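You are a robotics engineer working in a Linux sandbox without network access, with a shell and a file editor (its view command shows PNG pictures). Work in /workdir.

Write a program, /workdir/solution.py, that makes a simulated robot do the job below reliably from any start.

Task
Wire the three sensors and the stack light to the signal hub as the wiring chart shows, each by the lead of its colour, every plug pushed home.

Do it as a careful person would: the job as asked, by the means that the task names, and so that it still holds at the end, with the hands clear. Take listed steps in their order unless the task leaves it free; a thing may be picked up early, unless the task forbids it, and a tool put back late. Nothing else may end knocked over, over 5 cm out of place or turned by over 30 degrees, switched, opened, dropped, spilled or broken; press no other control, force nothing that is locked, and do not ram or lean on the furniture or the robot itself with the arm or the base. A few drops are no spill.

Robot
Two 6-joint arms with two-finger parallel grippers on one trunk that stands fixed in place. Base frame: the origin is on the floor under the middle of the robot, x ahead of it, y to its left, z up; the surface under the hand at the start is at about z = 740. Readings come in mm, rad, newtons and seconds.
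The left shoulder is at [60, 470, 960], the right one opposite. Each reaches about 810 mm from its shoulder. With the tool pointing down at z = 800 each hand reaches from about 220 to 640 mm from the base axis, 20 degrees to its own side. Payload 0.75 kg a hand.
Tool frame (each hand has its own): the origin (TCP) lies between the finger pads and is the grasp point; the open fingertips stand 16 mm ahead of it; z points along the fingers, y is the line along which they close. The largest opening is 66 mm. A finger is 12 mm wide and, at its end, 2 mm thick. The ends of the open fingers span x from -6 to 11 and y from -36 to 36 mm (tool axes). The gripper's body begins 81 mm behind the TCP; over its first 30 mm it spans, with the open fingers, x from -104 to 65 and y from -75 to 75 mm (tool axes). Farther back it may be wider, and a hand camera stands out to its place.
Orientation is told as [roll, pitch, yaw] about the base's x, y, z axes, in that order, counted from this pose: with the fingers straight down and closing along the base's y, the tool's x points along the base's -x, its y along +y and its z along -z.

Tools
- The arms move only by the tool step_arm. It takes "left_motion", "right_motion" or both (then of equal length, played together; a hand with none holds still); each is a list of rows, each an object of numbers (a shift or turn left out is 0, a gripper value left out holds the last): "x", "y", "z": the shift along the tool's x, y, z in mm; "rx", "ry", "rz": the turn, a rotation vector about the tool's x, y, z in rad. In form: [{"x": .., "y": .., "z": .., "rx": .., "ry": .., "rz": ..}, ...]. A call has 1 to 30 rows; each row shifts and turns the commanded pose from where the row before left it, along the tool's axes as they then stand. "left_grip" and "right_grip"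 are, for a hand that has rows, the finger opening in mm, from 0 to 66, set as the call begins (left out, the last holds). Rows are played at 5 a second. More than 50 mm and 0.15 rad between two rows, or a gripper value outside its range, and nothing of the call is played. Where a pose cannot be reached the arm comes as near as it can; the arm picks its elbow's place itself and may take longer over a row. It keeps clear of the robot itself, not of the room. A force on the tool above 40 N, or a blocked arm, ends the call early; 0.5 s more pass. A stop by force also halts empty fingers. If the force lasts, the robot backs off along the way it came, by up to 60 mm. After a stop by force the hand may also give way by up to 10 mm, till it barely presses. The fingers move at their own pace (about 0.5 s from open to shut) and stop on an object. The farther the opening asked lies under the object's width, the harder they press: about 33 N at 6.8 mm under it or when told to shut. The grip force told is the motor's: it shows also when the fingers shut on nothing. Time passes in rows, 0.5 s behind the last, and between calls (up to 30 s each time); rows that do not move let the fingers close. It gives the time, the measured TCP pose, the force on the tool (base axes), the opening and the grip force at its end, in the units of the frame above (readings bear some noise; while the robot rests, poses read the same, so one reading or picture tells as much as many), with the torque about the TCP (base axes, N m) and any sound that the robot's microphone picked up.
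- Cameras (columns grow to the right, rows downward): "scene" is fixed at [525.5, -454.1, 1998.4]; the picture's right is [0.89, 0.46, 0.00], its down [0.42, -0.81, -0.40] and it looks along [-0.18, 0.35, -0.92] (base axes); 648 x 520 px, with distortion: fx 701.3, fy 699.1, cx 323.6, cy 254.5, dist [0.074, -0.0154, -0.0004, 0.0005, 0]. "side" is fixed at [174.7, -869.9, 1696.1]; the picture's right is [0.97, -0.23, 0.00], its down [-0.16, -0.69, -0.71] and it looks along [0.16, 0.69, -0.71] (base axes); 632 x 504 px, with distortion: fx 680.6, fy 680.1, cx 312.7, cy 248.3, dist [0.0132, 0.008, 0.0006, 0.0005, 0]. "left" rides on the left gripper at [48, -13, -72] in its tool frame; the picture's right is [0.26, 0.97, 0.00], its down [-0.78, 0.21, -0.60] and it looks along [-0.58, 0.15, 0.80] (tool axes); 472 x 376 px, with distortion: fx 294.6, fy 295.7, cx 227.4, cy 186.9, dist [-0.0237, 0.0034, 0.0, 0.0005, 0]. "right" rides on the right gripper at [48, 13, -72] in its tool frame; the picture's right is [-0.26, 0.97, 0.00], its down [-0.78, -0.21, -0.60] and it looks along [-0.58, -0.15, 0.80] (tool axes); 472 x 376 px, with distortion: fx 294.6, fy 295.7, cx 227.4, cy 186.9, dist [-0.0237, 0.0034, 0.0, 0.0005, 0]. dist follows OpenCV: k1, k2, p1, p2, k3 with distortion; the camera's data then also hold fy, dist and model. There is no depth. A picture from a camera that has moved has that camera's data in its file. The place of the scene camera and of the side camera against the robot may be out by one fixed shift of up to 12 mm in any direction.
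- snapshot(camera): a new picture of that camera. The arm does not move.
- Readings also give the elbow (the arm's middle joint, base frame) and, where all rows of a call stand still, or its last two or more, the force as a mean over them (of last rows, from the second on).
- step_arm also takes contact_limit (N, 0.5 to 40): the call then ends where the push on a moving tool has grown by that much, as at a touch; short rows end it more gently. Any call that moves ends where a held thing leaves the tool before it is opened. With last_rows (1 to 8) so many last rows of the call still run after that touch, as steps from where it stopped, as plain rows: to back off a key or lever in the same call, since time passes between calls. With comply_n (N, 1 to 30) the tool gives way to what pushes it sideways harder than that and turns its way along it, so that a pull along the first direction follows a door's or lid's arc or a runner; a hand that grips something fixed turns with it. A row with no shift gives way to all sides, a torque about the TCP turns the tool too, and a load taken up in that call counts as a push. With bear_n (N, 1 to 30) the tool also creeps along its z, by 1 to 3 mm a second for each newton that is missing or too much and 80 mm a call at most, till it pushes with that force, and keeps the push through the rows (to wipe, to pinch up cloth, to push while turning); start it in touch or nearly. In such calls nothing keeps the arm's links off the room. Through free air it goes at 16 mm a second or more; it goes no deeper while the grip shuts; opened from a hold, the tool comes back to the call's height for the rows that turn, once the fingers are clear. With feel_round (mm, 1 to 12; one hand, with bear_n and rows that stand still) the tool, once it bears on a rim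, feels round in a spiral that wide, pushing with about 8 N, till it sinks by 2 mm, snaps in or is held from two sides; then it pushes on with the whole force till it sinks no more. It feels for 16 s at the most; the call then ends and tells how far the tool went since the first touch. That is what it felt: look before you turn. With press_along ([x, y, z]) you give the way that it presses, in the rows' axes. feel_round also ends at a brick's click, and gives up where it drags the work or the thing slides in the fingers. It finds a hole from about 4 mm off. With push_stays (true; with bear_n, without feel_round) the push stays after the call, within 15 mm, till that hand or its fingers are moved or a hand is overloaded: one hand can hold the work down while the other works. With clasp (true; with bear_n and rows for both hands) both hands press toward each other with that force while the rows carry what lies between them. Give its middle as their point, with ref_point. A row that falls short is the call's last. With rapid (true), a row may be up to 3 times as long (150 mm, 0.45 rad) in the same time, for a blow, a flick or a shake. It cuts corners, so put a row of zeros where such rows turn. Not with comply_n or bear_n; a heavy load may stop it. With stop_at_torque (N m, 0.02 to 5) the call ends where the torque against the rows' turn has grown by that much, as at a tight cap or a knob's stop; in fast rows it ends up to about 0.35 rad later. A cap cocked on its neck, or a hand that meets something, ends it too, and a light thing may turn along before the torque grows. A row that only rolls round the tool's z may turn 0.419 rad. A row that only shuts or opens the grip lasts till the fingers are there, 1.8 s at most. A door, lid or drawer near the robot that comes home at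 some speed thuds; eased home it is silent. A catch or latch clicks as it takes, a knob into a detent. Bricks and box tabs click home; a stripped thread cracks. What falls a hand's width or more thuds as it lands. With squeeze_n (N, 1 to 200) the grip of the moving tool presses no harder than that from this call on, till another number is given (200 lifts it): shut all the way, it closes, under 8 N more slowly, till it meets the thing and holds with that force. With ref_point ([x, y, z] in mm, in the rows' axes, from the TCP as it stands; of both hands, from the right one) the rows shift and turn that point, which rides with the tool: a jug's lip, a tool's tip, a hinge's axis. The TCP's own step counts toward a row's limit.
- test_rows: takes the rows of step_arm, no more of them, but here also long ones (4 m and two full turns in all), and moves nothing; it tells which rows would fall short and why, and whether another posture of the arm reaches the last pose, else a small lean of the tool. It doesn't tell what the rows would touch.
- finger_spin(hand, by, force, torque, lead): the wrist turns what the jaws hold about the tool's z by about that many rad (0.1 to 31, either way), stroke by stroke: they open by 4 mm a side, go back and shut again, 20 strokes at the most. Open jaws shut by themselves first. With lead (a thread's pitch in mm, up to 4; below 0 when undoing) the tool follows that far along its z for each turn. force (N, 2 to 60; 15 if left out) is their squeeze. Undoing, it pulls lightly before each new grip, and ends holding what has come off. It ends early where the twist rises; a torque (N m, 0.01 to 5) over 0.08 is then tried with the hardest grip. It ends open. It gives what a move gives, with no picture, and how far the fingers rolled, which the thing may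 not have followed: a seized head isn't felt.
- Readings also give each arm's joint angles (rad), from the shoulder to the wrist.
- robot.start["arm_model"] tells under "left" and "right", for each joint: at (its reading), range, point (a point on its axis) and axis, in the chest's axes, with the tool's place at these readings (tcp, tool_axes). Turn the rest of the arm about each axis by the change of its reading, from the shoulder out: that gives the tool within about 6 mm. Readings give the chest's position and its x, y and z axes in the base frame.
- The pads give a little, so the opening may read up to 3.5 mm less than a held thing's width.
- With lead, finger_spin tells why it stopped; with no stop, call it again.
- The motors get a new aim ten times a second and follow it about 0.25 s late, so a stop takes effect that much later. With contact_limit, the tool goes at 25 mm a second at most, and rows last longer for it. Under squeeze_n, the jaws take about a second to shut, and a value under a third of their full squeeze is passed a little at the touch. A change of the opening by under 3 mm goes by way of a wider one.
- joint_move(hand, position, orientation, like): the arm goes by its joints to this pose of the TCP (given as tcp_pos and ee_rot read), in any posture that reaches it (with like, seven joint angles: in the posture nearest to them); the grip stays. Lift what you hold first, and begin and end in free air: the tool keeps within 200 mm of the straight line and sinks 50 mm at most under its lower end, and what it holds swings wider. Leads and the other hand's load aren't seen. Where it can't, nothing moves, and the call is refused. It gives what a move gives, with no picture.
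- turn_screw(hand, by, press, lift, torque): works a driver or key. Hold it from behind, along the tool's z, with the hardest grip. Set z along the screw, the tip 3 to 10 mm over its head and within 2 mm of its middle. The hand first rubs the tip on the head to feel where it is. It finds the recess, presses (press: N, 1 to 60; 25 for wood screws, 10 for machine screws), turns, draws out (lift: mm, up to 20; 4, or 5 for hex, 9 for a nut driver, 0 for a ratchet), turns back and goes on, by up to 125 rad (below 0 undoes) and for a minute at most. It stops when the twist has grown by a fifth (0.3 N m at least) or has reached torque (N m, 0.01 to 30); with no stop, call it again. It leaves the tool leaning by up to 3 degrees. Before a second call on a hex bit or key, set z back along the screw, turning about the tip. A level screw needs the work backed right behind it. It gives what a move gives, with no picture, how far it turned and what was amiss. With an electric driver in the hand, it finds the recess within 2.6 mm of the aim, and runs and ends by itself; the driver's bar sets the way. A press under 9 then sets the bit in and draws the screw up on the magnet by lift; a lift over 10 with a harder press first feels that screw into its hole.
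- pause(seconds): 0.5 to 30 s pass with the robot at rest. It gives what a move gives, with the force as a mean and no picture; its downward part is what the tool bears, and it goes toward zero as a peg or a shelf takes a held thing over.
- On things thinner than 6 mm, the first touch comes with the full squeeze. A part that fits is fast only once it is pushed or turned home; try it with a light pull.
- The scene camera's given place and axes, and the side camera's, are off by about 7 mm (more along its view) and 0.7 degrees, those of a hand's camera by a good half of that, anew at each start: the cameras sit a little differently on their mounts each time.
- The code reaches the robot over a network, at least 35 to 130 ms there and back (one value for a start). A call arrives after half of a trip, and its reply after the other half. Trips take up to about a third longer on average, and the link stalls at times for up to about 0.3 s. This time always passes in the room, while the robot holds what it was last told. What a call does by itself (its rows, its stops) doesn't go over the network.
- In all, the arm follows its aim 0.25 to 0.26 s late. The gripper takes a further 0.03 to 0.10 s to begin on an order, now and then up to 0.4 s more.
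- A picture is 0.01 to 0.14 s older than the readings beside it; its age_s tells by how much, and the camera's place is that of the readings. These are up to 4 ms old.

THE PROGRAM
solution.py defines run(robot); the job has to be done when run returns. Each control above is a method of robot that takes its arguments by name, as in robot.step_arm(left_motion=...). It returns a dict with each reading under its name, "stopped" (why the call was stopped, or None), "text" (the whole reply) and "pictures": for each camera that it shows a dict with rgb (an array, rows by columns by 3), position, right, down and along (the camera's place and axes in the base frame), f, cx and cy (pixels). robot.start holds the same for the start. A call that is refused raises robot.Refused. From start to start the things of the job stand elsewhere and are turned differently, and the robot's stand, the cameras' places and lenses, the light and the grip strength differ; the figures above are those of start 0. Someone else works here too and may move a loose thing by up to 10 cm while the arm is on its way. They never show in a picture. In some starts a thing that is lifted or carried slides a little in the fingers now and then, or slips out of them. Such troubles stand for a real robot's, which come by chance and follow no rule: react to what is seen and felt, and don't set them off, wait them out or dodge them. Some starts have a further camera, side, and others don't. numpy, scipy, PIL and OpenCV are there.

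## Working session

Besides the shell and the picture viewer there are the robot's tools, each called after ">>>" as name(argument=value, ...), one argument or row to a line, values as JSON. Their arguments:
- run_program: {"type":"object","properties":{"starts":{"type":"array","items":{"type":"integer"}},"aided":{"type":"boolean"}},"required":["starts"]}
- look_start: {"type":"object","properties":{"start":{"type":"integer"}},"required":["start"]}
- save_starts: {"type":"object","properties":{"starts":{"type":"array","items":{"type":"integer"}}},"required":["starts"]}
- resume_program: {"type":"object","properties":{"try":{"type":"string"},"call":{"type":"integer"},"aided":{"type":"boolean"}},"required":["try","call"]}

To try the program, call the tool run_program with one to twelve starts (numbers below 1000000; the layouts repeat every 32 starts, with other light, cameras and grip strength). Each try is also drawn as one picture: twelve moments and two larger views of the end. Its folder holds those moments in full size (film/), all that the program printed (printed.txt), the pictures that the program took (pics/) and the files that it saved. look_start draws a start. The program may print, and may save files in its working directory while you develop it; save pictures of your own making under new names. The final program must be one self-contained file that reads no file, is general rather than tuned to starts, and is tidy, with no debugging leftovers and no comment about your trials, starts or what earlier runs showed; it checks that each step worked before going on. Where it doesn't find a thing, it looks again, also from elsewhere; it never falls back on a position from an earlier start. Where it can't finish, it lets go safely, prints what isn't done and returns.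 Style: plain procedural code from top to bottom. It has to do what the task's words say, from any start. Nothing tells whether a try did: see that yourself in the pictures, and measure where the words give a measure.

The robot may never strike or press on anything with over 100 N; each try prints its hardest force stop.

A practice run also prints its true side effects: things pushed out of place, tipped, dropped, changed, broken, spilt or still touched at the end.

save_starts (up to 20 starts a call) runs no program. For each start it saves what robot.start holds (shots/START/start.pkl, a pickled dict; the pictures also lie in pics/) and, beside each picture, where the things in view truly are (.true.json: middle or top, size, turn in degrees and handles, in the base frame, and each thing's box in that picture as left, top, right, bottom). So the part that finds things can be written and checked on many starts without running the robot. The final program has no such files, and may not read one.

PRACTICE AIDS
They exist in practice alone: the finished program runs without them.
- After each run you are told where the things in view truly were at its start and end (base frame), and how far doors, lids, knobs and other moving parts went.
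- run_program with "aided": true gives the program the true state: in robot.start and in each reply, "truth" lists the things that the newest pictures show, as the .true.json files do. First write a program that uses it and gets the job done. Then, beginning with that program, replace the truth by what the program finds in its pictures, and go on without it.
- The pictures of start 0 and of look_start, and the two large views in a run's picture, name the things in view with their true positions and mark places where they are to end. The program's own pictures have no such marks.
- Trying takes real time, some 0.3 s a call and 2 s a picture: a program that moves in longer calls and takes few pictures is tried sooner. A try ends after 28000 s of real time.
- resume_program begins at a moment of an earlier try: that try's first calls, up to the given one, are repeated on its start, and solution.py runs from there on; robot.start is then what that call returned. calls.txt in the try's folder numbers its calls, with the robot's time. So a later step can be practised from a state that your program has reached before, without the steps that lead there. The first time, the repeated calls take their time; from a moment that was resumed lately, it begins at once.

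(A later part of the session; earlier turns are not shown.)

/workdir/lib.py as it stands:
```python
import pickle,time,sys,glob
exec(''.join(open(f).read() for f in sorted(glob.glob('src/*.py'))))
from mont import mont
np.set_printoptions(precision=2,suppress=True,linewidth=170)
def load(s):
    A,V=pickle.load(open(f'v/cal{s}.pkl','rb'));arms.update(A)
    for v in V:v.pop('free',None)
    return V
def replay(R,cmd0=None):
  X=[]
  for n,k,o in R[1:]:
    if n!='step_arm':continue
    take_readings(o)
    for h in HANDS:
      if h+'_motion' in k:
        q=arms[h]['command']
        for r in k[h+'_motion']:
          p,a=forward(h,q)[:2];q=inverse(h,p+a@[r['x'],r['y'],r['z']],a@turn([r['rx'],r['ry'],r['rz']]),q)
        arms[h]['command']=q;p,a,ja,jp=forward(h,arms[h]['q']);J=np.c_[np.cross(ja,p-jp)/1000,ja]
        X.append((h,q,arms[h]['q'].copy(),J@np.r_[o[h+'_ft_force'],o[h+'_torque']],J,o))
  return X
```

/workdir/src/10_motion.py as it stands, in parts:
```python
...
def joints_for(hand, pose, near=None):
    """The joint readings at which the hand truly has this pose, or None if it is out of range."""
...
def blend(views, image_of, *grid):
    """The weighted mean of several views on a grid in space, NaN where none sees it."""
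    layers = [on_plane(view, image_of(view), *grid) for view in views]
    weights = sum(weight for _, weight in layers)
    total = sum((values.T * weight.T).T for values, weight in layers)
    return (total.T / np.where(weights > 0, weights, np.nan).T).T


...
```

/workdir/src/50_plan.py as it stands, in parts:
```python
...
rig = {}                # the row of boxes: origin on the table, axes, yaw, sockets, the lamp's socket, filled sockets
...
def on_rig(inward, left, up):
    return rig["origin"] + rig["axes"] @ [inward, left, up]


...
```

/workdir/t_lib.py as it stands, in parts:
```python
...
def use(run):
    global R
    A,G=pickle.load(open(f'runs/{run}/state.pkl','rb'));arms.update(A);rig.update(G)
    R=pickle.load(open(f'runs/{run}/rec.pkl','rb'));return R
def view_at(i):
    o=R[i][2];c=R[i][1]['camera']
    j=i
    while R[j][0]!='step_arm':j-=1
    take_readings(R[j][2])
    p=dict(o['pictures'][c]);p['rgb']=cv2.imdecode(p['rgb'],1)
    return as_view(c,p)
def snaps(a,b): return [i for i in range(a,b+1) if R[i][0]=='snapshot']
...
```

```bash
cd /workdir && cat src/20_calib.py src/30_row.py src/40_plugs.py src/45_chart.py src/55_survey.py
```

```text
# ---------------------------------------------------------------- calibration

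def features(view):
    """SIFT points and descriptors of a view, clear of the fingers."""
    if "features" not in view:
        grey = cv2.cvtColor(view["rgb"], cv2.COLOR_RGB2GRAY)
        free = cv2.erode(in_sight(view).astype(np.uint8), np.ones((15, 15)))
        points, codes = cv2.SIFT_create(700, contrastThreshold=0.012).detectAndCompute(grey, free)
        codes = np.zeros((0, 128), np.float32) if codes is None else np.sqrt(codes / codes.sum(1, keepdims=True))
        view["features"] = np.array([p.pt for p in points]).reshape(-1, 2) - 0.25, codes
    return view["features"]


def matches(one, other):
    """Index pairs of features that two views share and that agree with one camera motion."""
    (pixels_a, codes_a), (pixels_b, codes_b) = features(one), features(other)
    if min(len(pixels_a), len(pixels_b)) < 12:
        return []
    pairs = np.array([(m.queryIdx, m.trainIdx) for m, second in cv2.BFMatcher().knnMatch(codes_a, codes_b, k=2)
                      if m.distance < 0.75 * second.distance], int).reshape(-1, 2)
    along = one["place"] + np.geomspace(80, 800, 30)[:, None, None] * rays(one, pixels_a[pairs[:, 0]])
    agreement = (unit(along - other["place"]) * rays(other, pixels_b[pairs[:, 1]])).sum(-1).max(0, initial=0)
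    pairs = pairs[agreement > np.cos(np.radians(6 if one["camera"] == other["camera"] else 14))]
    if len(pairs) < 12:
        return []
    flat_a, flat_b = ((p - v["lens"][:2, 2]) / np.diag(v["lens"])[:2]
                      for p, v in ((pixels_a[pairs[:, 0]], one), (pixels_b[pairs[:, 1]], other)))
    inliers = cv2.findEssentialMat(flat_a, flat_b, np.eye(3), cv2.RANSAC, 0.999, 1 / 300)[1]
    return pairs[inliers.ravel() > 0] if inliers is not None and inliers.sum() >= 10 else []


def crossing(origins, directions):
    """The point nearest to some rays."""
    across = np.eye(3) - directions[:, :, None] * directions[:, None, :]
    return np.linalg.solve(across.sum(0) + 1e-9 * np.eye(3), np.einsum("nij,nj->i", across, origins))


def feature_tracks(views):
    """Points seen in three views or more: their rough places, and rows of (view, point, column, row)."""
    parent = {}

    def root(key):
        while parent.setdefault(key, key) != key:
            key = parent[key]
        return key

    for i, one in enumerate(views):
        for j, other in enumerate(views[:i]):
            for a, b in matches(one, other):
                parent[root((i, a))] = root((j, b))
    tracks = {}
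    for key in list(parent):
        tracks.setdefault(root(key), []).append(key)
    points, seen = [], []
    for track in tracks.values():
        if len(track) >= 3 and len({i for i, _ in track}) == len(track):
            pixels = [features(views[i])[0][k] for i, k in track]
            origins = np.array([views[i]["place"] for i, _ in track])
            directions = np.array([rays(views[i], pixel) for (i, _), pixel in zip(track, pixels)])
            point = crossing(origins, directions)
            if TABLE - 80 < point[2] < TABLE + 320 and point[0] < 950 and ((point - origins) * directions).sum(1).min() > 70:
                seen += [(i, len(points), *pixel) for (i, _), pixel in zip(track, pixels)]
                points.append(point)
    return np.array(points).reshape(-1, 3), np.array(seen).reshape(-1, 4)


def calibrate(views):
    """Find both arms' joint offsets and camera mounts by bundle adjustment.
    Returns the number of good sightings per hand, and the points seen."""
    points, seen = feature_tracks(views)
    which, track, pixels = seen[:, 0].astype(int), seen[:, 1].astype(int), seen[:, 2:]
    count, shared = len(views), 12 * len(HANDS)
    spread = np.r_[np.tile([0.012, 0.015, 0.02, 0.04, 0.04, 0.04, 3, 3, 3, 0.005, 0.005, 0.005], len(HANDS)),
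                   np.tile([0.4, 0.4, 0.4, 0.001, 0.001, 0.001], count)]
    values = np.r_[np.ravel([np.r_[arms[h]["offset"], arms[h]["mount_error"]] for h in HANDS]), np.zeros(6 * count)]
    focal, centre = (np.array([part(v["lens"]) for v in views])[which] for part in (lambda m: np.diag(m)[:2], lambda m: m[:2, 2]))
    miss = np.zeros(0)
    for tolerance in np.repeat([30, 10, 4, 1.5, 0.7], [3, 3, 3, 4, 5]) if len(seen) else []:
        places, axes, chain = np.zeros((count, 3)), np.zeros((count, 3, 3)), np.zeros((count, 6, len(values)))
        for i, view in enumerate(views):
            first, own = 12 * HANDS.index(view["camera"]), shared + 6 * i
            tcp, tool, joint_axes, joint_points = forward(view["camera"], view["q"] + values[first:first + 6])
            mount = true_mount(view["camera"], values[first + 6:first + 12])
            places[i] = tcp + tool @ mount[0] + values[own:own + 3]
            axes[i] = turn(values[own + 3:own + 6]) @ tool @ mount[1]
            chain[i, :, first:first + 6] = np.c_[np.cross(joint_axes, places[i] - joint_points), joint_axes].T
            chain[i, :, first + 6:first + 12] = np.kron(np.eye(2), tool)
            chain[i, :, own:own + 6] = np.eye(6)
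        arm_to = points[track] - places[which]
        local = np.einsum("ni,nij->nj", arm_to, axes[which])
        depth = np.maximum(local[:, 2:], 30)
        error = local[:, :2] / depth * focal + centre - pixels
        by_point = (axes[which][:, :, :2] - axes[which][:, :, 2:] * (local[:, :2] / depth)[:, None]).transpose(0, 2, 1)
        by_point = by_point * (focal / depth)[:, :, None]
        by_camera = np.concatenate([-by_point, np.cross(by_point, arm_to[:, None])], 2)
        blocks = [sparse.bsr_matrix((block, index, np.arange(len(seen) + 1)), (2 * len(seen), width)).tocsr()
                  for block, index, width in ((by_camera, which, 6 * count), (by_point, track, points.size))]
        jacobian = sparse.hstack([blocks[0] @ sparse.csr_matrix(chain.reshape(6 * count, -1)), blocks[1]]).tocsr()
        miss = np.linalg.norm(error, axis=1)
        weight = np.repeat(1 / (1 + (miss / tolerance) ** 2), 2) / (0.5 * max(tolerance, 1)) ** 2
        normal = jacobian.T @ sparse.diags(weight) @ jacobian + sparse.diags(np.r_[spread ** -2, np.full(points.size, 1e-4)])
        step = spsolve(normal.tocsc(), jacobian.T @ (weight * error.ravel()) + np.r_[values / spread ** 2, np.zeros(points.size)])
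        values, points = values - step[:len(values)], points - step[len(values):].reshape(-1, 3)
    for k, hand in enumerate(HANDS):
        arms[hand]["offset"], arms[hand]["mount_error"] = values[12 * k:12 * k + 6], values[12 * k + 6:12 * k + 12]
    for view in views:
        place_view(view)
    sightings = {hand: int(sum(views[i]["camera"] == hand for i in which[miss < 1])) for hand in HANDS}
    return sightings, points[np.bincount(track, miss < 1, len(points)) >= 3] if len(seen) else points



# ---------------------------------------------------------------- seeing the sockets

SOCKETS = np.array([245.0, 165, 75, 25, -25, -75, -165, -245])      # along the row of boxes, from left to right
HUB, DEVICES = [2, 3, 4, 5], [0, 1, 6, 7]
SOCKET_HEIGHT = 45.0


def roundness(image, scale):
    """For each pixel, the share of the brightness pattern within 13 mm that is made of rings around it."""
    span = np.arange(-int(13 / scale), int(13 / scale) + 1) * scale
    radius = np.hypot(span, span[:, None])
    known = np.isfinite(image)
    image = np.sqrt(np.where(known, image, 0)).astype(np.float32)
    rings = [np.float32(np.maximum(1 - np.abs(radius - r) / 1.5, 0)) for r in np.arange(1.5, 12.1, 1.5)]
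    means = np.array([cv2.filter2D(image, -1, ring / ring.sum()) for ring in rings])
    disc = sum(ring / ring.sum() for ring in rings) / len(rings)
    spread = cv2.filter2D(image ** 2, -1, disc) - means.mean(0) ** 2
    return means.var(0) / (spread + 0.05) * (cv2.filter2D(np.float32(known), -1, disc) > 0.98)


def facing_views(views, place, inward, least=0.45):
    return [view for view in views if unit(place - view["place"]) @ inward > least]


def find_row(views):
    """The middle of the row of sockets, the heading into them, and how round they look."""
    xs, ys = np.arange(360, 640, 2.0), np.arange(480, -480, -1.0)
    ahead = [view for view in views if view["axes"][0, 2] > 0.3]
    volume = np.array([roundness(blend(ahead, grey_of, np.array([x, ys[0], TABLE + SOCKET_HEIGHT + 22]), [0, -1, 0], -UP,
                                       (len(ys), 45)), 1.0)[13:-13] for x in xs], np.float32)
    scores = ndimage.maximum_filter(volume, (2, 3, 3))
    best = -1, None, None
    for yaw in np.arange(-20, 20.1, 0.5):
        shifts = np.round(np.outer(SOCKETS, heading(yaw + 90)[:2]) / [-2, 1]).astype(int)
        total = sum(np.roll(scores, shift, (0, 2)) for shift in shifts)
        i, k, j = np.unravel_index(total.argmax(), total.shape)
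        if total[i, k, j] > best[0]:
            best = total[i, k, j], np.array([xs[i], ys[j], TABLE + SOCKET_HEIGHT + 9 - k]), yaw
    return best[1], best[2], best[0] / len(SOCKETS)


def fit_socket(views, place, yaw, reach=5.0):
    """The place near a guess about which the views show rings best, and how round it looks."""
    inward, left = heading(yaw), heading(yaw + 90)
    views, scale = facing_views(views, place, inward), 0.5
    half = int((reach + 13) / scale)
    depths, volume = np.arange(-reach, reach + 0.1, scale), []
    for depth in depths:
        grid = place + depth * inward + half * scale * (left + UP), -scale * left, -scale * UP, (2 * half + 1,) * 2
        total, weights = 0, 1e-9
        for view in views:
            values, weight = on_plane(view, grey_of(view), *grid)
            if weight[half - 24:half + 25, half - 24:half + 25].min() > 0:
                total = total + weight[half, half] * roundness(np.where(weight > 0, values, np.nan), scale)
                weights += weight[half, half]
        volume.append((np.zeros(grid[3]) + total / weights)[26:-26, 26:-26])
    volume = np.array(volume)
    peak = np.array(ndimage.center_of_mass(np.maximum(volume - 0.93 * volume.max(), 0) + 1e-12)) * scale - reach
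    return place + peak @ np.array([inward, -UP, -left]), volume.max()


# ---------------------------------------------------------------- seeing plugs

RADIUS, HALF_BODY, BOOT, TIP = 7.2, 13.0, 23.0, 33.0    # a plug's coloured body; boot end and tip from its middle
PIN = 12.0                                              # how deep a plug goes in
ON_SIDE = np.arange(29) < 16                            # which points of a plug's outline lie on its long sides
PURITY = {"red": (0.30, 0.58), "yellow": (0.34, 0.58), "green": (0.02, 0.32), "blue": (0.02, 0.35)}


def excess(rgb, colour):
    r, g, b = np.moveaxis(np.asarray(rgb, np.float32), -1, 0)
    if colour == "yellow":
        return np.minimum(r, g) - b - np.maximum(0, np.abs(r - g) - 0.25 * r)
    return {"red": r - np.maximum(g, b), "green": g - np.maximum(r, b), "blue": b - np.maximum(r, g)}[colour]


def tint(rgb, colour):
    """How far pixels have a lead's colour, from 0 to 1."""
    low, high = PURITY[colour]
    return np.clip((excess(rgb, colour) / (np.max(rgb, -1) + 8.0) - low) / (high - low), 0, 1)


def tint_of(view, colour):
    if colour not in view:
        view[colour] = tint(cv2.GaussianBlur(view["rgb"].astype(np.float32), (0, 0), 0.7), colour)
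    return view[colour]


def spot_plugs(views, colour, height):
    """Rough places and directions of the plugs of a colour that lie about level at a height, the likeliest first."""
    corner = np.array([110, -560, height])
    grid = corner, [0, 2, 0], [2, 0, 0], (560, 265)
    coloured = blend(views, lambda view: tint_of(view, colour), *grid)
    cells = np.argwhere(cv2.blur(np.nan_to_num(coloured), (5, 5)) > 0.6)
    if not len(cells):
        return []
    light = blend(views, lambda view: view["rgb"].max(2), *grid)
    dark = 1 - np.clip(light / np.nanmedian(light) / 0.7, 0, 1)
    angles = np.radians(np.arange(0, 360, 10))

    def mean(image, along, across):
        s, v = (a.ravel() / 2 for a in np.meshgrid(along, across))
        steps = np.stack([np.outer(np.sin(angles), s) + np.outer(np.cos(angles), v),
                          np.outer(np.cos(angles), s) - np.outer(np.sin(angles), v)], -1)
        return sample(np.nan_to_num(image, nan=0.25), cells[:, None, None, ::-1] + steps).mean(-1)

    body = [-10, -5, 0, 5, 10]
    score = (mean(coloured, body, [-5, 0, 5]) - mean(coloured, body, [-12, 12]) - mean(coloured, [18, 22, 28], [-3, 0, 3])
             - mean(coloured, [-18, -21], [-6, 0, 6]) + 0.4 * mean(dark, [-17, -20], [0]) - 0.4 * mean(dark, [17, 20], [-4, 0, 4]))
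    plugs = []
    for k in np.argsort(-score.max(1)):
        place = corner + np.r_[2 * cells[k], 0]
        if score[k].max() > 0.5 and all(np.linalg.norm(place - other["place"]) > 14 for other in plugs):
            plugs.append({"place": place, "along": heading(10 * score[k].argmax()), "score": score[k].max()})
    return plugs


def plug_outline(view, place, along, from_behind):
    """Points where a plug's colour ends as a view sees it, and the directions in which it ends."""
    to_camera = view["place"] - place
    facing = unit(to_camera - to_camera @ along * along)
    across = np.cross(along, facing)
    graze = np.arccos(min(RADIUS / (to_camera @ facing), 0.9))
    side, arc = np.linspace(-10, 11, 8), np.radians(np.linspace(-45, 45, 5))
    s = np.r_[side, side, np.repeat([HALF_BODY, -HALF_BODY if from_behind else 0.4 - HALF_BODY, -BOOT], [5, 5, 3])][:, None]
    radius = np.repeat([RADIUS, 4.8 if from_behind else RADIUS, 2.5 if from_behind else 2.9], [21, 5, 3])[:, None]
    angle = np.r_[np.full(8, graze), np.full(8, -graze), arc, arc, arc[1:4]][:, None]
    outward = np.cos(angle) * facing + np.sin(angle) * across
    points, on_side = place + s * along + radius * outward, ON_SIDE[:, None]
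    pixels = project(view, points)
    normal = unit(project(view, points + 0.1 * np.where(on_side, along, np.cross(along, outward))) - pixels)[:, ::-1] * [1, -1]
    beyond = project(view, points + np.where(on_side, outward, np.repeat([1, -1, 1], [21, 5, 3])[:, None] * along))
    return pixels, normal * np.sign((normal * (beyond - pixels)).sum(1, keepdims=True))


def colour_edges(view, colour, pixels, normal, width):
    """Where a colour ends along the normals through some pixels; whether it clearly does; whether that is in sight."""
    steps = np.arange(-width - 3, width + 3, 0.25)
    lines = pixels[:, None] + steps[:, None] * normal[:, None]
    profile, free = sample(tint_of(view, colour), lines), sample(in_sight(view), lines) > 0.99
    drop = (profile[:, :-16] - profile[:, 16:]) * (free[:, :-16] & free[:, 16:]) * (1 - 0.3 * np.abs(steps[8:-8] / steps[0]))
    slope = ndimage.gaussian_filter1d(sample(view["rgb"], lines), 2.5, axis=1, order=1)
    slope = slope * (np.abs(steps - steps[8:-8][drop.argmax(1), None]) < 2.6)[..., None]
    change = slope.sum(1, keepdims=True)
    slope = (slope * (change - 0.8 * change.mean(2, keepdims=True))).sum(2)
    peak = np.maximum(slope - 0.6 * slope.max(1, keepdims=True), 0) + 1e-9
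    return pixels + (peak @ steps / peak.sum(1))[:, None] * normal, drop.max(1) > 0.22, free[:, len(steps) // 2]


def fit_plug(views, colour, place, along, spread, reach=5.0, start=np.zeros(6)):
    """Fit a plug's body to its outline in the views. Spread: how far it may be from the guess, along, across,
    upward (mm), in yaw and pitch (rad), and how many pixels its shaded sides may hide. The answer's "fit" is the
    share of the outline that agrees."""
    across = unit(np.cross(UP, along))
    frame = np.array([along, across, np.cross(along, across)])
    values, fit = start, 0.0

    def posed(values):
        return place + values[:3] @ frame, unit(np.r_[1, values[3:5]] @ frame)

    for width in reach * np.array([1, 0.7, 0.4, 0.25, 0.25]):
        edges, visible = [], 0
        for view in views:
            behind = (view["place"] - posed(values)[0]) @ posed(values)[1] < -22
            pixels, normal = plug_outline(view, *posed(values), behind)
            found, clear, free = colour_edges(view, colour, pixels, normal, width * view["lens"][0, 0] / np.linalg.norm(view["place"] - place))
            edges.append((view, behind, found, normal, clear))
            visible += (free | clear).sum()

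        def misses(values):
            return np.concatenate([[]] + [(((plug_outline(view, *posed(values), behind)[0] - found) * normal).sum(1) - values[5] * ON_SIDE)[clear]
                                   for view, behind, found, normal, clear in edges])

        values = least_squares(lambda v: np.r_[misses(v), 0.6 * v / spread], values, x_scale=[1, 1, 1, 0.05, 0.05, 1],
                               loss="soft_l1", f_scale=max(0.5, width / 2), max_nfev=8).x
        fit = (np.abs(misses(values)) < 1.5).sum() / max(visible, 12)
    place, along = posed(values)
    place[2] = max(place[2], rig["origin"][2] + 6.5)
    return {"place": place, "along": along, "fit": fit}


def showing(views, place):
    return [view for view in views if sample(in_sight(view), project(view, place[None]))[0] > 0.99]


def loose_plugs(views, colour):
    """The plugs of a colour that the views show and that are in no socket, the clearest first."""
    rough = sorted((plug for height in (7.5, 18, 32) for plug in spot_plugs(views, colour, rig["origin"][2] + height)),
                   key=lambda plug: -plug["score"])
    taken = [seated_plug(socket)["place"] for socket in range(len(SOCKETS))]
    plugs = []
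    for guess in rough:
        inward, left, _ = in_rig(guess["place"])
        on_bench = -310 < inward < (-8 if abs(left) < 285 else 90) and abs(left) < 460
        if not on_bench or any(np.linalg.norm(guess["place"] - place) < 16 for place in taken):
            continue
        plug = fit_plug(showing(views, guess["place"]), colour, guess["place"], guess["along"], np.array([4, 4, 4, 0.3, 0.15, 0.5]))
        if plug["fit"] > 0.6 and in_rig(plug["place"])[2] < 70 and all(np.linalg.norm(plug["place"] - place) > 13 for place in taken):
            plugs.append(plug)
            taken.append(plug["place"])
        taken.append(guess["place"])
    return sorted(plugs, key=lambda plug: -plug["fit"])


def seated_plug(socket):
    inward = rig["axes"][:, 0]
    return {"place": rig["sockets"][socket] - (TIP - PIN) * inward, "along": inward}


def stands_out(views, colour, socket):
    """How far a plug of this colour stands out of a socket beyond its seat; None if the views show none there."""
    home = seated_plug(socket)
    plug = max((fit_plug(showing(views, home["place"]), colour, home["place"] - out * home["along"], home["along"],
                         np.array([4, 1.5, 1.5, 0.03, 0.03, 1])) for out in (0, 5, 10)), key=lambda plug: plug["fit"])
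    return (home["place"] - plug["place"]) @ home["along"] if plug["fit"] > 0.6 else None


# ---------------------------------------------------------------- reading the chart

LINE = 207              # how long a coloured line on the chart is
LABEL_SCALE = 1.8       # how much larger the chart's names and numbers are than those over the sockets


def chart_plane(points):
    """A point on the chart that leans behind the boxes, and its directions to the right and downward; or None."""
    local = in_rig(points)
    points = points[(local[:, 0] > 85) & (np.abs(local[:, 1]) < 480) & (local[:, 2] > 25)]
    best, random = np.zeros(len(points), bool), np.random.default_rng(0)
    for a, b, c in points[random.integers(len(points), size=(1500, 3))] if len(points) else []:
        normal = unit(np.cross(b - a, c - a))
        near = np.abs((points - a) @ normal) < 3
        if 0.25 < abs(normal[2]) < 0.9 and near.sum() > best.sum():
            best = near
    if best.sum() < 20:
        return None
    middle = points[best].mean(0)
    normal = np.linalg.svd(points[best] - middle, full_matrices=False)[2][2]
    right = unit(np.cross(UP, normal * np.sign(normal[2])))
    return middle, right, np.cross(right, normal * np.sign(normal[2]))


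def label_of(views, socket, width):
    """What is written over a socket, at the size that it has on the chart."""
    inward, left, _ = rig["axes"].T
    place, size = rig["sockets"][socket] + 22 * UP, np.array([width, 30])
    corner = place + (size - 1) / 2 / LABEL_SCALE @ [left, UP]
    return np.nan_to_num(blend(facing_views(views, place, inward), grey_of, corner, -left / LABEL_SCALE, -UP / LABEL_SCALE, tuple(size)))


def best_pairing(likeness):
    """The column for each row, and by how much that pairing beats the next best."""
    pairings = sorted(permutations(range(len(likeness))), key=lambda order: -np.trace(likeness[:, order]))
    return pairings[0], np.trace(likeness[:, pairings[0]]) - np.trace(likeness[:, pairings[1]])


def read_chart(views, points):
    """For each colour of lead, the sockets whose labels stand at the two ends of its line. None if that is not clear."""
    plane = chart_plane(points)
    if plane is None:
        return None
    middle, right, down = plane
    high = [view for view in views if in_rig(view["place"])[2] > 200]
    chart = np.float32(np.nan_to_num(blend(high, lambda view: view["rgb"], middle - 400 * right - 220 * down, right, down, (800, 440))))
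    lines = []
    for colour in PURITY:
        band = cv2.blur(tint(chart, colour), (LINE, 5))
        lines.append((band - np.maximum(np.roll(band, 11, 0), np.roll(band, -11, 0)))[60:-60, 230:-230])
    column = sum(line.max(0) for line in lines).argmax()
    if min(line[:, column].max() for line in lines) < 0.2:
        return None
    rows, grey, ends = [line[:, column].argmax() + 60 - 9 for line in lines], chart.mean(2), []
    for sockets, aside, width in ((DEVICES, -LINE // 2 - 55, 96), (HUB, LINE // 2 + 25, 30)):
        fields = [cv2.getRectSubPix(grey, (width + 24, 42), (float(column + 230 + aside), float(row))) for row in rows]
        labels = [cv2.GaussianBlur(np.float32(label_of(views, socket, width)), (0, 0), 1) for socket in sockets]
        likeness = np.array([[cv2.matchTemplate(field, label, cv2.TM_CCOEFF_NORMED).max() for label in labels] for field in fields])
        order, margin = best_pairing(likeness)
        if margin < 0.12:
            return None
        ends.append([sockets[k] for k in order])
    return dict(zip(PURITY, zip(*ends)))


def find_lamp(views):
    """The socket of the box that carries the stack light, found by the light's red top."""
    tops = np.array([on_rig(27, SOCKETS[socket], 183) for socket in DEVICES])
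    return DEVICES[sum(sample(tint_of(view, "red"), project(view, tops)) for view in views).argmax()]


# ---------------------------------------------------------------- the survey

HIGH_VIEWS = [[270, 0, 1020, 0, 0, 0], [270, 150, 1020, 0, 0, 0], [270, 300, 1020, 0, 0, 0], [300, 300, 940, -20, 15, 0],
              [300, 180, 940, 15, 25, 0], [300, 50, 940, -10, 30, 0], [310, -40, 920, 10, 5, 0], [310, 80, 890, 0, 20, 25],
              [310, 200, 890, 0, 10, -25], [310, 260, 890, -30, 30, 0], [310, 300, 990, -70, 10, 0],
              [330, 100, 990, -130, 0, 0], [330, 100, 990, 60, 0, 0]]       # for the left hand; mirrored for the right


def mirrored(hand, pose):
    return np.array(pose, float) * [1, SIDE[hand], 1, SIDE[hand], 1, SIDE[hand]]


def set_rig(sockets):
    left = unit(SOCKETS @ (sockets - sockets.mean(0)) * [1, 1, 0])
    inward = np.cross(left, UP)
    rig.update(sockets=sockets, origin=sockets.mean(0) - SOCKET_HEIGHT * UP, axes=np.array([inward, left, UP]).T, yaw=yaw_of(inward))


def look_from_above(robot, shift):
    """Views of the whole bench from both hands, their usual places shifted somewhat."""
    views = []
    move(robot, "left", mirrored("left", PARKED))
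    for hand in ("right", "left"):
        for pose in HIGH_VIEWS:
            if move(robot, hand, mirrored(hand, shifted(pose, shift))):
                views.append(look(robot, hand))
        move(robot, hand, mirrored(hand, PARKED))
    return views


def look_at_sockets(robot):
    """Close views of each socket, by the hand that will serve it."""
    views, inward = [], rig["axes"][:, 0]
    for hand, sockets in (("right", (4, 5, 6, 7)), ("left", (3, 2, 1, 0))):
        height = 110
        for k in sockets:
            for back, up, tilt in ((85, 60, 20), (75, 18, 42))[::1 if k % 2 else -1]:
                poses = [np.r_[rig["sockets"][k] - (back + more) * inward + up * UP, rig["yaw"], tilt, -SIDE[hand] * roll]
                         for more, roll in ((0, 0), (0, 15), (25, 25))]
                if any(travel(robot, hand, pose, height) for pose in poses):
                    views.append(look(robot, hand))
                    height = 0
        park(robot, hand)
    return views


def survey(robot, shift):
    """Calibrate the hands, find the sockets and read the chart. Returns the wiring, or None if something is unclear."""
    views = look_from_above(robot, shift)
    if min(calibrate(views)[0].values()) < 200:
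        return None
    middle, yaw, likeness = find_row(views)
    if likeness < 0.5:
        return None
    set_rig(middle + np.outer(SOCKETS, heading(yaw + 90)))
    rig.update(lamp=find_lamp(views), filled={}, laid=[])
    views += look_at_sockets(robot)
    points = calibrate(views)[1]
    places, likeness = zip(*(fit_socket(views, place, yaw) for place in rig["sockets"]))
    if min(likeness) < 0.4:
        return None
    set_rig(np.array(places))
    return read_chart(views, points)
```

```bash
cd /workdir && cat dev/rec.py; cat lg.sh; cat mk.sh; cat t_lib.py; cat t7.py; cat t5.py; cat t_lay.py; ls runs | tail -20
```

```text
# ---- development only
import pickle as _pk, time as _tm, traceback as _tb, os as _os
np.set_printoptions(precision=1,suppress=True,linewidth=250)
_LOG=[];_TXT=[];_REPLAY=globals().get('_REPLAY')
def _say(*a):
    _TXT.append('[%d] '%(len(_LOG)-1)+' '.join(str(x) for x in a))
    if globals().get('_ECHO'):print(_TXT[-1])
def _dec(o):
    o=dict(o)
    if 'pictures' in o: o['pictures']={c:{**p,'rgb':cv2.imdecode(p['rgb'],1) if p['rgb'].ndim<3 else p['rgb']} for c,p in o['pictures'].items()}
    return o
class _End(BaseException):pass
class _Rec:
    def __init__(s,r):
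        s.r=r;s.old=_pk.load(open(_REPLAY[0],'rb'))[:_REPLAY[1]+1] if _REPLAY else []
        s.start=s.old[0][2] if s.old else r.start; s.Refused=r.Refused if r else KeyError; _LOG.append(('start',{},s.start))
    def __getattr__(s,n):
        def f(**k):
            if len(_LOG)<len(s.old):
                e=s.old[len(_LOG)];_LOG.append(e)
                if e[0]!=n: raise RuntimeError('replay diverged at %d'%len(_LOG))
                return _dec(e[2])
            if s.r is None: raise _End()
            out=getattr(s.r,n)(**k)
            o=dict(out)
            if 'pictures' in o: o['pictures']={c:{**p,'rgb':cv2.imencode('.png',np.ascontiguousarray(p['rgb']))[1]} for c,p in o['pictures'].items()}
            _LOG.append((n,k,o))
            if o.get('stopped') or o.get('heard'):_say('   !!',o.get('stopped'),o.get('heard'))
            return out
        return f
def _f(x):
    if isinstance(x,dict) and 'along' in x and 'place' in x:
        a=x['along'];tool=np.linalg.norm(x['place'])<60
        return '<%s %s%s>'%((x['place'] if tool else in_rig(x['place'])),'pitch %.1f'%np.degrees(np.arctan2(a[2],-a[0])) if tool else 'yaw %.0f pitch %.0f'%(np.degrees(np.arctan2(a[1],a[0])),np.degrees(np.arcsin(a[2]))),' fit %.2f'%x['fit'] if 'fit' in x else '')
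    if isinstance(x,dict) and 'cost' in x:return '{%s %s yaw %d tilt %d r%d cost %.1f}'%(x['hand'],_f(x['plug']),x['pose'][3],x['pose'][4],x['pose'][5],x['cost'])
    if isinstance(x,dict) and 'pose' in x:return '{%s %s}'%(x['hand'],x['pose'])
    if isinstance(x,np.ndarray) and x.size>20:return str(x.shape)
    if isinstance(x,dict) and 'rgb' in x:return 'view'
    if isinstance(x,dict) and 'text' in x:return 'reply'
    if isinstance(x,(list,tuple)):return '%d views'%len(x) if x and isinstance(x[0],dict) and 'rgb' in x[0] else '['+', '.join(map(_f,x))+']'
    if isinstance(x,_Rec):return ''
    if isinstance(x,(float,np.floating)):return '%.2f'%x
    return str(x)
def _wrap(n,when=None):
    if n not in globals():return
    g=globals()[n]
    def w(*a,**k):
        r=g(*a,**k)
        if when is None or when(r):_say(n,*map(_f,a),'->',_f(r))
        return r
    globals()[n]=w
for _n in 'calibrate find_row read_chart search held_plug pick_up push_home insert put_down plug_in plan_grasp replug pull_out survey'.split():_wrap(_n)
for _n in 'travel lay_out close_on'.split():_wrap(_n,lambda r:not r)
_wrap('stands_out',lambda r:r is not None)
_plug_in=plug_in
def plug_in(robot,*a):
    r=_plug_in(robot,*a);_say('cpu %.0f'%_tm.process_time());return r
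_play=play
def play(robot,hand,commands,*a,**k):
    r=_play(robot,hand,commands,*a,**k)
    if 'sockets' in rig and arms[hand].get('plug'):
        p,x=tool_now(hand);t=p+x@(arms[hand]['plug']['place']+TIP*arms[hand]['plug']['along']);d=min(((t-s)@rig['axes'] for s in rig['sockets']),key=np.linalg.norm)
        if np.linalg.norm(d)<16:_say('      tip',d,'F',arms[hand]['force'],'gap',arms[hand]['gap'])
    return r
_run=run
def run(robot):
    t=_tm.time()
    try: _run(_Rec(robot))
    except _End: pass
    except Exception: _say(_tb.format_exc());print(_tb.format_exc()[-600:])
    finally:
        if robot is not None:
            _pk.dump(_LOG,open('rec.pkl','wb'));import resource;_say('rss',resource.getrusage(0).ru_maxrss//1000,'cpu',_tm.process_time());open('log.txt','w').write('\n'.join(_TXT)+'\n');_pk.dump((arms,rig),open('state.pkl','wb'));print('real %.0f s'%(_tm.time()-t),rig.get('filled'))
# compact log: run [width]
grep -v "tip \[\|held_plug.*<\|cpu [0-9]*$\|None snap\|push_home.*True\|insert.*True\|pick_up.*True\|calibrate\|find_row\|read_chart\|survey.*{\|pull_out.*True\|plug_in.*True" runs/$1/log.txt | python3 -c "
import sys,re
out=[];seat=[]
for l in sys.stdin:
    l=l.rstrip()
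    m=re.search(r'stands_out.* (\d) -> (\S+)',l)
    if m: seat.append(m[1]+':'+m[2][:4]);continue
    if seat: out.append('seats '+' '.join(seat));seat=[]
    l=re.sub(r'plan_grasp.*->','plan',l);l=re.sub(r'push_home.*False','miss',l);l=re.sub(r'\(the readings.*|; the commanded pose is now the measured one','',l)
    l=re.sub(r'(-?\d+)\.\d*(?=[ \]])',r'\1',re.sub(r'fit 0\.','f',re.sub(r'fit 1.00','f100',l)));l=re.sub(r' +',' ',l).replace('[ ','[').replace(' pitch ',' p').replace(' yaw ',' y').replace(' views','v')
    l=re.sub(r'\[\d+\] plan \{(\w)\w+ <.*> ',r'plan \1 ',l)
    if l.startswith('plan') or l.endswith('miss') or 'TRUE' in l: out[-1]+=' | '+re.sub(r'^\[\d+\] ','',l)
    else: out.append(l)
print('\n'.join(x[:${2:-260}] for x in out))"
cat src/[0-8]*.py "$@" dev/rec.py > solution.py
from lib import *
R=None
def use(run):
    global R
    A,G=pickle.load(open(f'runs/{run}/state.pkl','rb'));arms.update(A);rig.update(G)
    R=pickle.load(open(f'runs/{run}/rec.pkl','rb'));return R
def view_at(i):
    o=R[i][2];c=R[i][1]['camera']
    j=i
    while R[j][0]!='step_arm':j-=1
    take_readings(R[j][2])
    p=dict(o['pictures'][c]);p['rgb']=cv2.imdecode(p['rgb'],1)
    return as_view(c,p)
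def snaps(a,b): return [i for i in range(a,b+1) if R[i][0]=='snapshot']
def draw(v,pl,k=5,half=70,c0=None):
    c=project(v,pl['place']).astype(int) if c0 is None else c0
    im=cv2.resize(cv2.getRectSubPix(v['rgb'],(2*half,2*half),(float(c[0])-.5,float(c[1])-.5)),None,fx=k,fy=k,interpolation=cv2.INTER_CUBIC)[...,::-1].copy()
    behind=(v["place"]-pl['place'])@pl['along']<-22
    px,n=plug_outline(v,pl['place'],pl['along'],behind)
    for p in list(px)+[project(v,pl['place']+TIP*pl['along'])]:
        cv2.circle(im,tuple(((p-c+half+.5)*k).astype(int)),2,(255,0,255),-1)
    return im
def show(idx,cols=4,out='v/a.png'):
    mont([view_at(i)['rgb'][...,::-1] for i in idx],cols,out,cell=(472,376),labels=[str(i) for i in idx])
from t_lib import *
R=use(sys.argv[1]);print(rig['origin'])
for a in sys.argv[2:]:
    a,b=map(int,a.split('-'))
    for i in range(a,b+1):
        n,k,o=R[i]
        if n=='step_arm':
            take_readings(o);h='left' if 'left_motion' in k else 'right';p=pose_now(h)
            print(i,h[0],len(k[h+'_motion']),in_rig(p[:3]).round(),p[3:].round(),'F',arms[h]['force'].round(),'gap',arms[h]['gap'],o['stopped'] or '')
from t_lib import *
def top(V,z=10):
    im=blend(V,lambda v:v['rgb'],on_rig(40,460,z),-rig['axes'][:,1]*1.5,-rig['axes'][:,0]*1.5,(610,250))
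    return np.nan_to_num(im).astype(np.uint8)[...,::-1].copy()
if __name__=='__main__':
    R=use(sys.argv[1]);out=[]
    for a in sys.argv[2:]:
        i,n=map(int,a.split(':'));out.append(top([view_at(k) for k in snaps(0,i)[-n:] if R[k][1]['camera'] in HANDS]))
    mont(out,2,'v/a.png',cell=(610,250),labels=sys.argv[2:])
import json,glob,numpy as np
for s in range(32):
    T=json.load(open(f'shots/{s}/pics/000_scene.true.json'))['things']
    P=[t for t in T if t['name'].endswith('plug')]
    P.sort(key=lambda t:-t['centre'][1])
    ch=[t for t in T if 'chart' in t['name']]
    print(s,' '.join('%s(%d,%d,%d)'%(t['name'][0],t['centre'][0],t['centre'][1],t['yaw']-90) for t in P), ch and ch[0]['centre'], ch and ch[0]['yaw'])
014_start2
014_start3
014_start4
014_start5
016_start1
016_start10
016_start2
016_start3
016_start5
016_start6
016_start7
016_start8
017_start107
017_start172
017_start237
017_start302
017_start367
017_start41
017_start432
017_start497
```

```bash
cd /workdir && sh lg.sh 017_start432 230; python3 t_lay.py
```

```text
[101] search red 2 right -> [[<[-165 -167 8] y-151 p2 f100>, <[-134 -223 8] y-151 p2 f99>], 6v] | plan r y201 tilt 10 r0 cost 4.1}
[143] search green 2 left -> [[<[-129 338 7] y-150 p1 f98>, <[-97 283 7] y-151 p1 f96>], 6v] | plan l y-150 tilt 15 r0 cost 0.0}
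[184] search yellow 2 left -> [[<[-187 48 8] y-158 p1 f100>, <[-216 103 7] y-165 p0 f99>], 6v] | plan l y-157 tilt 16 r0 cost 0.0} | miss
[234] search blue 2 right -> [[<[-65 -126 8] y178 p1 f93>, <[-63 -62 6] y179 p0 f91>], 6v] | plan r y178 tilt -9 r0 cost 31.2}
[245] insert right blue 7 -> False
[245] travel right [435 -249 760 -0 -10 0 ] -> False
[245] travel right [435 -289 760 -0 -10 0 ] -> False
[248] put_down right 7 -> None
[297] search blue 2 right -> [[<[-249 -294 8] y-171 p0 f79>], 24v] | plan r y188 tilt 15 r0 cost 0.6}
[350] search blue 1 right -> [[<[-228 -233 8] y-134 p1 f73>], 12v] | plan r y-133 tilt 15 r-10 cost 5.0}
[426] search yellow 1 left -> [[], 24v]
[426] plan None
[436] !! None pop
[456] replug 0 -> None
[505] search yellow 1 left -> [[], 24v]
[505] plan None
[515] !! None pop | miss
[545] replug 0 -> None
[594] search yellow 1 left -> [[], 24v]
[594] plan None
[604] !! None pop | miss
[633] replug 0 -> None
[682] search yellow 1 left -> [[], 24v]
[682] plan None
[692] !! None pop
[712] replug 0 -> None
[761] search yellow 1 left -> [[], 24v]
[761] plan None
[771] !! None pop
[791] replug 0 -> None
[840] search yellow 1 left -> [[], 24v]
[840] plan None
[851] !! None pop | miss
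[881] replug 0 -> None
[881] plug_in yellow 3 -> False
[893] search green 1 left -> [[<[-49 82 7] y-17 p-0 f100>], 6v] | plan l y-17 tilt 14 r0 cost 0.0}
[967] search red 1 right -> [[], 24v]
[967] plan None
[977] !! None pop
[997] replug 6 -> None
[1009] search red 1 right -> [[<[-135 -256 8] y-30 p-0 f100>], 6v] | plan r y-30 tilt 14 r0 cost 0.0}
seats 1:0.13 0:0.49 2:-0.1 7:0.04 4:-0.3 6:-0.2 5:-0.7
[1109] search yellow 1 left -> [[], 24v]
[1109] plan None
[1119] !! None pop
[1124] insert left yellow 0 -> False
[1127] put_down left 0 -> None
[1127] replug 0 -> None
[1176] search yellow 2 left -> [[<[-157 244 8 ] y1 p3 f100>], 24v] | plan l y0 tilt 17 r0 cost 0.0}
seats 1:-0.1 2:-0.9 3:-0.0 7:0.03 4:0.41 6:-0.2 5:-0.4
[1278] search yellow 1 left -> [[], 24v]
[1278] plan None
[1289] !! None pop | miss
[1317] replug 3 -> None
[1366] search yellow 1 left -> [[], 24v]
[1366] plan None
[1377] !! None pop | miss
[1406] replug 3 -> None
[1418] search yellow 1 left -> [[<[-277 48 6] y-5 p5 f62>], 6v] | plan l y-4 tilt 12 r0 cost 1.8}
[1420] close_on yellow {left <[-277 48 6] y-5 p5 f62> y-4 tilt 12 r0 cost 1.8} -> False
[1420] pick_up yellow {left <[-277 48 6] y-5 p5 f62> y-4 tilt 12 r0 cost 1.8} -> False
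[1469] search yellow 1 left -> [[], 24v]
[1469] plan None
[1479] !! None pop | miss
[1509] replug 3 -> None
[1558] search yellow 1 left -> [[], 24v]
[1558] plan None
[1569] !! None pop
[1588] replug 3 -> None
[1600] search yellow 1 left -> [[<[-275 49 31] y-5 p3 f65>], 6v] | plan l y-4 tilt 17 r0 cost 4.4}
[1602] close_on yellow {left <[-275 49 31] y-5 p3 f65> y-4 tilt 17 r0 cost 4.4} -> False
[1602] pick_up yellow {left <[-275 49 31] y-5 p3 f65> y-4 tilt 17 r0 cost 4.4} -> False
[1602] plug_in yellow 0 -> False
seats 1:0.08 2:-0.7 3:-0.4 7:0.12 4:-0.5 6:-0.3 5:-1.3 1:-0.0 2:-0.5 3:-0.3 7:-0.0 4:-0.1 6:-0.1 5:-0.3
[1654] rss 445 cpu 189.233165393
0 g(312,295,11) g(324,232,11) y(357,77,-14) y(341,15,-14) b(273,-65,26) b(301,-123,26) r(258,-254,20) r(280,-314,20) [677.0, 7.0, 873.0] -81.0
1 g(420,194,7) g(427,131,7) y(384,6,-31) y(352,-49,-31) b(296,-108,15) b(313,-170,15) r(298,-264,29) r(329,-320,29) [] []
2 g(431,244,-26) g(404,187,-26) y(362,58,-12) y(349,-5,-12) b(375,-113,12) b(388,-176,12) r(331,-240,33) r(366,-293,33) [] []
3 g(348,280,1) g(349,217,1) y(324,31,23) y(349,-28,23) b(298,-95,16) b(315,-157,16) r(371,-216,-25) r(345,-274,-25) [729.0, 27.0, 873.0] -92.0
4 g(402,301,-23) g(378,242,-23) y(354,123,-38) y(315,73,-39) b(332,-3,37) b(367,-43,31) r(422,-269,-21) r(399,-328,-21) [] []
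5 g(252,202,12) g(265,140,12) y(292,42,19) y(313,-19,19) b(273,-120,34) b(308,-173,34) r(239,-254,31) r(272,-309,31) [625.0, 62.0, 873.0] -82.0
6 g(370,235,-17) g(352,174,-17) y(328,114,-9) y(318,51,-9) b(360,-58,9) b(370,-121,9) r(248,-225,20) r(270,-285,20) [] []
7 g(297,394,-8) g(288,330,-8) y(334,186,-30) y(301,131,-30) b(279,11,-3) b(276,-53,-3) r(294,-187,-32) r(260,-241,-32) [695.0, 152.0, 873.0] -83.0
8 g(277,325,-36) g(240,273,-36) y(245,161,28) y(275,104,28) b(303,-72,-27) b(274,-129,-27) r(330,-223,-24) r(305,-282,-24) [658.0, -64.0, 873.0] -72.0
9 g(311,256,-23) g(286,198,-23) y(274,83,33) y(309,29,33) b(297,-71,-10) b(287,-134,-10) r(379,-268,-4) r(375,-332,-4) [735.0, -44.0, 873.0] -98.0
10 g(415,209,27) g(444,152,27) y(381,25,38) y(414,-26,34) b(305,-42,38) b(344,-93,37) r(291,-276,-9) r(282,-339,-9) [] []
11 g(390,205,-36) g(353,153,-36) y(338,29,37) y(376,-22,37) b(301,-101,-31) b(268,-156,-31) r(258,-266,-15) r(242,-327,-15) [654.0, -188.0, 873.0] -89.0
12 g(346,225,-15) g(330,163,-15) y(343,115,-16) y(326,54,-16) b(253,-72,21) b(277,-131,21) r(385,-237,-27) r(357,-294,-27) [670.0, 61.0, 873.0] -88.0
13 g(296,332,20) g(318,272,20) y(299,57,-29) y(265,2,-29) b(204,-65,18) b(224,-125,19) r(261,-170,2) r(264,-234,2) [655.0, -69.0, 873.0] -84.0
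14 g(425,180,-29) g(394,125,-29) y(382,-14,3) y(385,-77,3) b(380,-135,11) b(391,-197,11) r(389,-292,19) r(410,-353,19) [] []
15 g(297,395,2) g(299,331,2) y(265,194,-7) y(257,131,-7) b(268,1,1) b(269,-63,1) r(289,-134,-6) r(282,-198,-6) [678.0, -73.0, 873.0] -92.0
16 g(421,336,30) g(453,281,30) y(334,104,28) y(364,48,28) b(486,-63,-1) b(485,-126,-1) r(385,-170,30) r(417,-225,30) [] []
17 g(378,305,-29) g(347,249,-29) y(354,102,7) y(362,38,7) b(411,-33,6) b(418,-97,6) r(438,-201,-33) r(404,-255,-33) [721.0, 134.0, 873.0] -89.0
18 g(359,400,-2) g(357,336,-2) y(281,252,-24) y(262,185,-23) b(261,22,36) b(299,-30,37) r(387,-70,-4) r(383,-134,-4) [682.0, 59.0, 873.0] -100.0
19 g(320,268,33) g(354,214,33) y(219,147,27) y(248,90,27) b(278,-58,-21) b(256,-117,-21) r(316,-186,-14) r(300,-248,-14) [625.0, -137.0, 873.0] -97.0
20 g(430,259,-36) g(393,207,-36) y(411,128,3) y(414,64,3) b(401,-58,26) b(428,-116,26) r(404,-230,21) r(427,-289,21) [] []
21 g(341,301,39) g(381,252,39) y(325,100,18) y(344,39,18) b(337,-88,-28) b(308,-145,-28) r(418,-178,0) r(417,-242,0) [] []
22 g(311,236,33) g(346,182,33) y(276,93,-15) y(260,31,-15) b(245,-177,1) b(246,-241,1) r(326,-282,18) r(347,-342,19) [657.0, -41.0, 873.0] -90.0
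23 g(353,335,-24) g(326,278,-25) y(269,218,16) y(286,157,16) b(250,4,37) b(289,-47,37) r(344,-226,-31) r(310,-280,-31) [736.0, 86.0, 873.0] -86.0
24 g(352,338,-7) g(344,275,-7) y(303,148,-2) y(301,84,-2) b(365,-82,-15) b(349,-143,-15) r(343,-268,-24) r(317,-327,-24) [] []
25 g(305,305,-29) g(275,249,-29) y(305,156,-31) y(272,101,-31) b(312,-35,20) b(334,-95,20) r(367,-203,-8) r(359,-267,-8) [664.0, 47.0, 873.0] -88.0
26 g(232,267,5) g(238,204,5) y(299,102,-7) y(292,38,-7) b(294,-16,30) b(326,-71,30) r(337,-124,-12) r(324,-187,-12) [] []
27 g(261,297,11) g(273,234,11) y(276,52,-32) y(242,-2,-32) b(310,-90,-31) b(277,-145,-31) r(241,-209,25) r(267,-267,25) [638.0, -16.0, 873.0] -81.0
28 g(344,276,-12) g(331,213,-12) y(305,24,-26) y(277,-33,-26) b(278,-122,13) b(292,-184,13) r(348,-293,0) r(348,-357,0) [654.0, -3.0, 873.0] -86.0
29 g(416,336,11) g(428,273,11) y(425,144,15) y(442,82,15) b(299,-46,18) b(319,-107,18) r(359,-188,38) r(398,-238,38) [746.0, -117.0, 873.0] -106.0
30 g(427,301,38) g(466,250,38) y(422,148,25) y(449,90,25) b(404,-100,-11) b(392,-162,-11) r(475,-271,-34) r(439,-324,-34) [] []
31 g(378,340,-24) g(352,282,-24) y(345,83,-1) y(344,19,-1) b(345,-79,6) b(352,-142,6) r(348,-272,15) r(365,-334,15) [] []
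```

```bash
cd /workdir && cat > t10.py <<'E'
from t_lib import *
R=use('017_start432')
print(rig['origin'],rig['yaw'])
# max height at x,y for left hand with tilt options
for tilt in (15,30,45,60):
    print('tilt',tilt)
    for x in (330,380,430,480,530):
        row=[]
        for y in (-50,0,50,100,150,200,250,300):
            best=0
            for z in range(900,1400,10):
                if joints_for('left',np.array([x,y,z,0,tilt,0.])) is not None: best=z-740
            row.append(best)
        print(x,row)
E
python3 t10.py
```

```text
[556.76  -5.61 738.97] -0.5238338613538647
tilt 15
330 [240, 340, 400, 450, 480, 500, 520, 530]
380 [180, 290, 370, 420, 460, 490, 510, 520]
430 [0, 230, 320, 380, 430, 460, 480, 500]
480 [0, 0, 260, 330, 380, 420, 450, 470]
530 [0, 0, 0, 260, 320, 370, 400, 430]
tilt 30
330 [300, 380, 440, 490, 530, 550, 570, 590]
380 [260, 350, 420, 470, 510, 540, 560, 580]
430 [200, 310, 390, 440, 480, 510, 540, 560]
480 [0, 250, 340, 400, 440, 480, 510, 530]
530 [0, 0, 270, 350, 400, 440, 470, 490]
tilt 45
330 [360, 430, 490, 540, 570, 600, 620, 640]
380 [330, 410, 470, 520, 560, 590, 610, 630]
430 [280, 380, 450, 500, 530, 570, 590, 610]
480 [210, 340, 410, 460, 510, 540, 560, 580]
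530 [0, 270, 360, 420, 470, 510, 530, 550]
tilt 60
330 [410, 480, 540, 580, 620, 650, 650, 650]
380 [390, 470, 530, 570, 610, 640, 650, 650]
430 [360, 440, 500, 550, 590, 620, 640, 650]
480 [300, 410, 480, 530, 570, 600, 620, 640]
530 [200, 360, 440, 490, 540, 570, 600, 610]
```

```bash
cd /workdir && ls runs/017_start432 runs/017_start432/film; python3 t7.py 017_start432 185-200 430-447; cat > t11.py <<'E'
from t_lib import *
from t5 import top
R=use('017_start432')
V=[view_at(k) for k in snaps(0,60)[:26]]
im=blend(V,lambda v:v['rgb'],on_rig(100,460,4),-rig['axes'][:,1]*0.8,-rig['axes'][:,0]*0.8,(1150,520))
cv2.imwrite('v/a.png',np.nan_to_num(im).astype(np.uint8)[...,::-1])
E
python3 t11.py
```

```text
runs/017_start432:
calls.txt
film
film.png
log.txt
pics
printed.txt
rec.pkl
solution.py
state.pkl

runs/017_start432/film:
00_0s.png
01_51s.png
02_121s.png
03_264s.png
04_406s.png
05_638s.png
06_930s.png
07_1146s.png
08_1421s.png
09_1852s.png
10_2281s.png
11_2739s.png
[556.76  -5.61 738.97]
185 l 27 [-165.   56.   98.] [-158.   16.    0.] F [ 2. -1.  3.] gap 25.8 
187 l 8 [-178.   51.   44.] [-157.   16.   -0.] F [ 1. -0.  2.] gap 25.8 
189 l 5 [-183.   50.   21.] [-157.   16.   -0.] F [ 1. -2.  2.] gap 25.8 
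190 l 3 [-184.   50.   19.] [-157.   16.    0.] F [ 7. -8. -2.] gap 25.9 
191 l 5 [-184.   51.   19.] [-157.   16.    0.] F [ 6. -8. -0.] gap 13.2 
192 l 3 [-185.   52.   41.] [-157.   16.   -0.] F [ 6. -6. -4.] gap 13.2 
194 l 18 [-157.   76.  332.] [-118.   15.   -0.] F [-10.  10.  -7.] gap 13.2 
195 l 30 [-55. 135. 305.] [-1. 15. -0.] F [-10.   9.  -6.] gap 13.2 
196 l 7 [-86. 109. 226.] [-1. 15.  0.] F [  9. -10.   2.] gap 13.2 
197 l 17 [-70. 242.  57.] [-1. 14. -1.] F [ 1. -1.  3.] gap 13.2 
199 l 8 [-56. 244.  56.] [-1. 14. -0.] F [-7.  4.  1.] gap 13.2 
200 l 5 [-49. 245.  56.] [-1. 14.  0.] F [-8.  3.  1.] gap 13.2 
430 l 9 [-30. 243.  80.] [-1. 15. -0.] F [-7.  4.  2.] gap 25.6 
432 l 5 [-22. 243.  55.] [-1. 15.  0.] F [-6.  3.  3.] gap 25.6 
433 l 3 [-21. 244.  54.] [-0. 15. -1.] F [ 3. -2.  0.] gap 25.6 
434 l 5 [-22. 245.  54.] [ 0. 15. -0.] F [ 3. -2.  3.] gap 13.5 
435 l 2 [-22. 246.  54.] [-0. 16. -0.] F [15. -6.  0.] gap 13.4 
436 l 2 [-32. 246.  53.] [ 0. 15. -1.] F [ 8. -3.  2.] gap 13.4 
437 l 2 [-39. 242.  50.] [-0. 15. -0.] F [ 4. -2.  1.] gap 13.4 
438 l 6 [-64. 247.  45.] [-0. 14.  0.] F [ 9. -4.  0.] gap 13.4 
439 l 17 [-36. 119. 256.] [ 0. 15.  1.] F [-12.  10.  -5.] gap 13.4 
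440 l 6 [-65.  64. 201.] [-0. 15.  0.] F [-3.  2.  1.] gap 13.4 
441 l 19 [-70. 243.  56.] [-1. 13. -1.] F [ 1. -2.  3.] gap 13.4 
443 l 8 [-57. 244.  57.] [-0. 11. -0.] F [-8.  4.  1.] gap 13.4 
444 l 6 [-48. 245.  56.] [-0. 11.  0.] F [-9.  4.  2.] gap 13.4 
446 l 5 [-41. 245.  56.] [-0. 11.  0.] F [-6.  3.  0.] gap 13.4 
447 l 4 [-37. 246.  55.] [-0. 11.  0.] F [-9.  4.  1.] gap 13.4 
```

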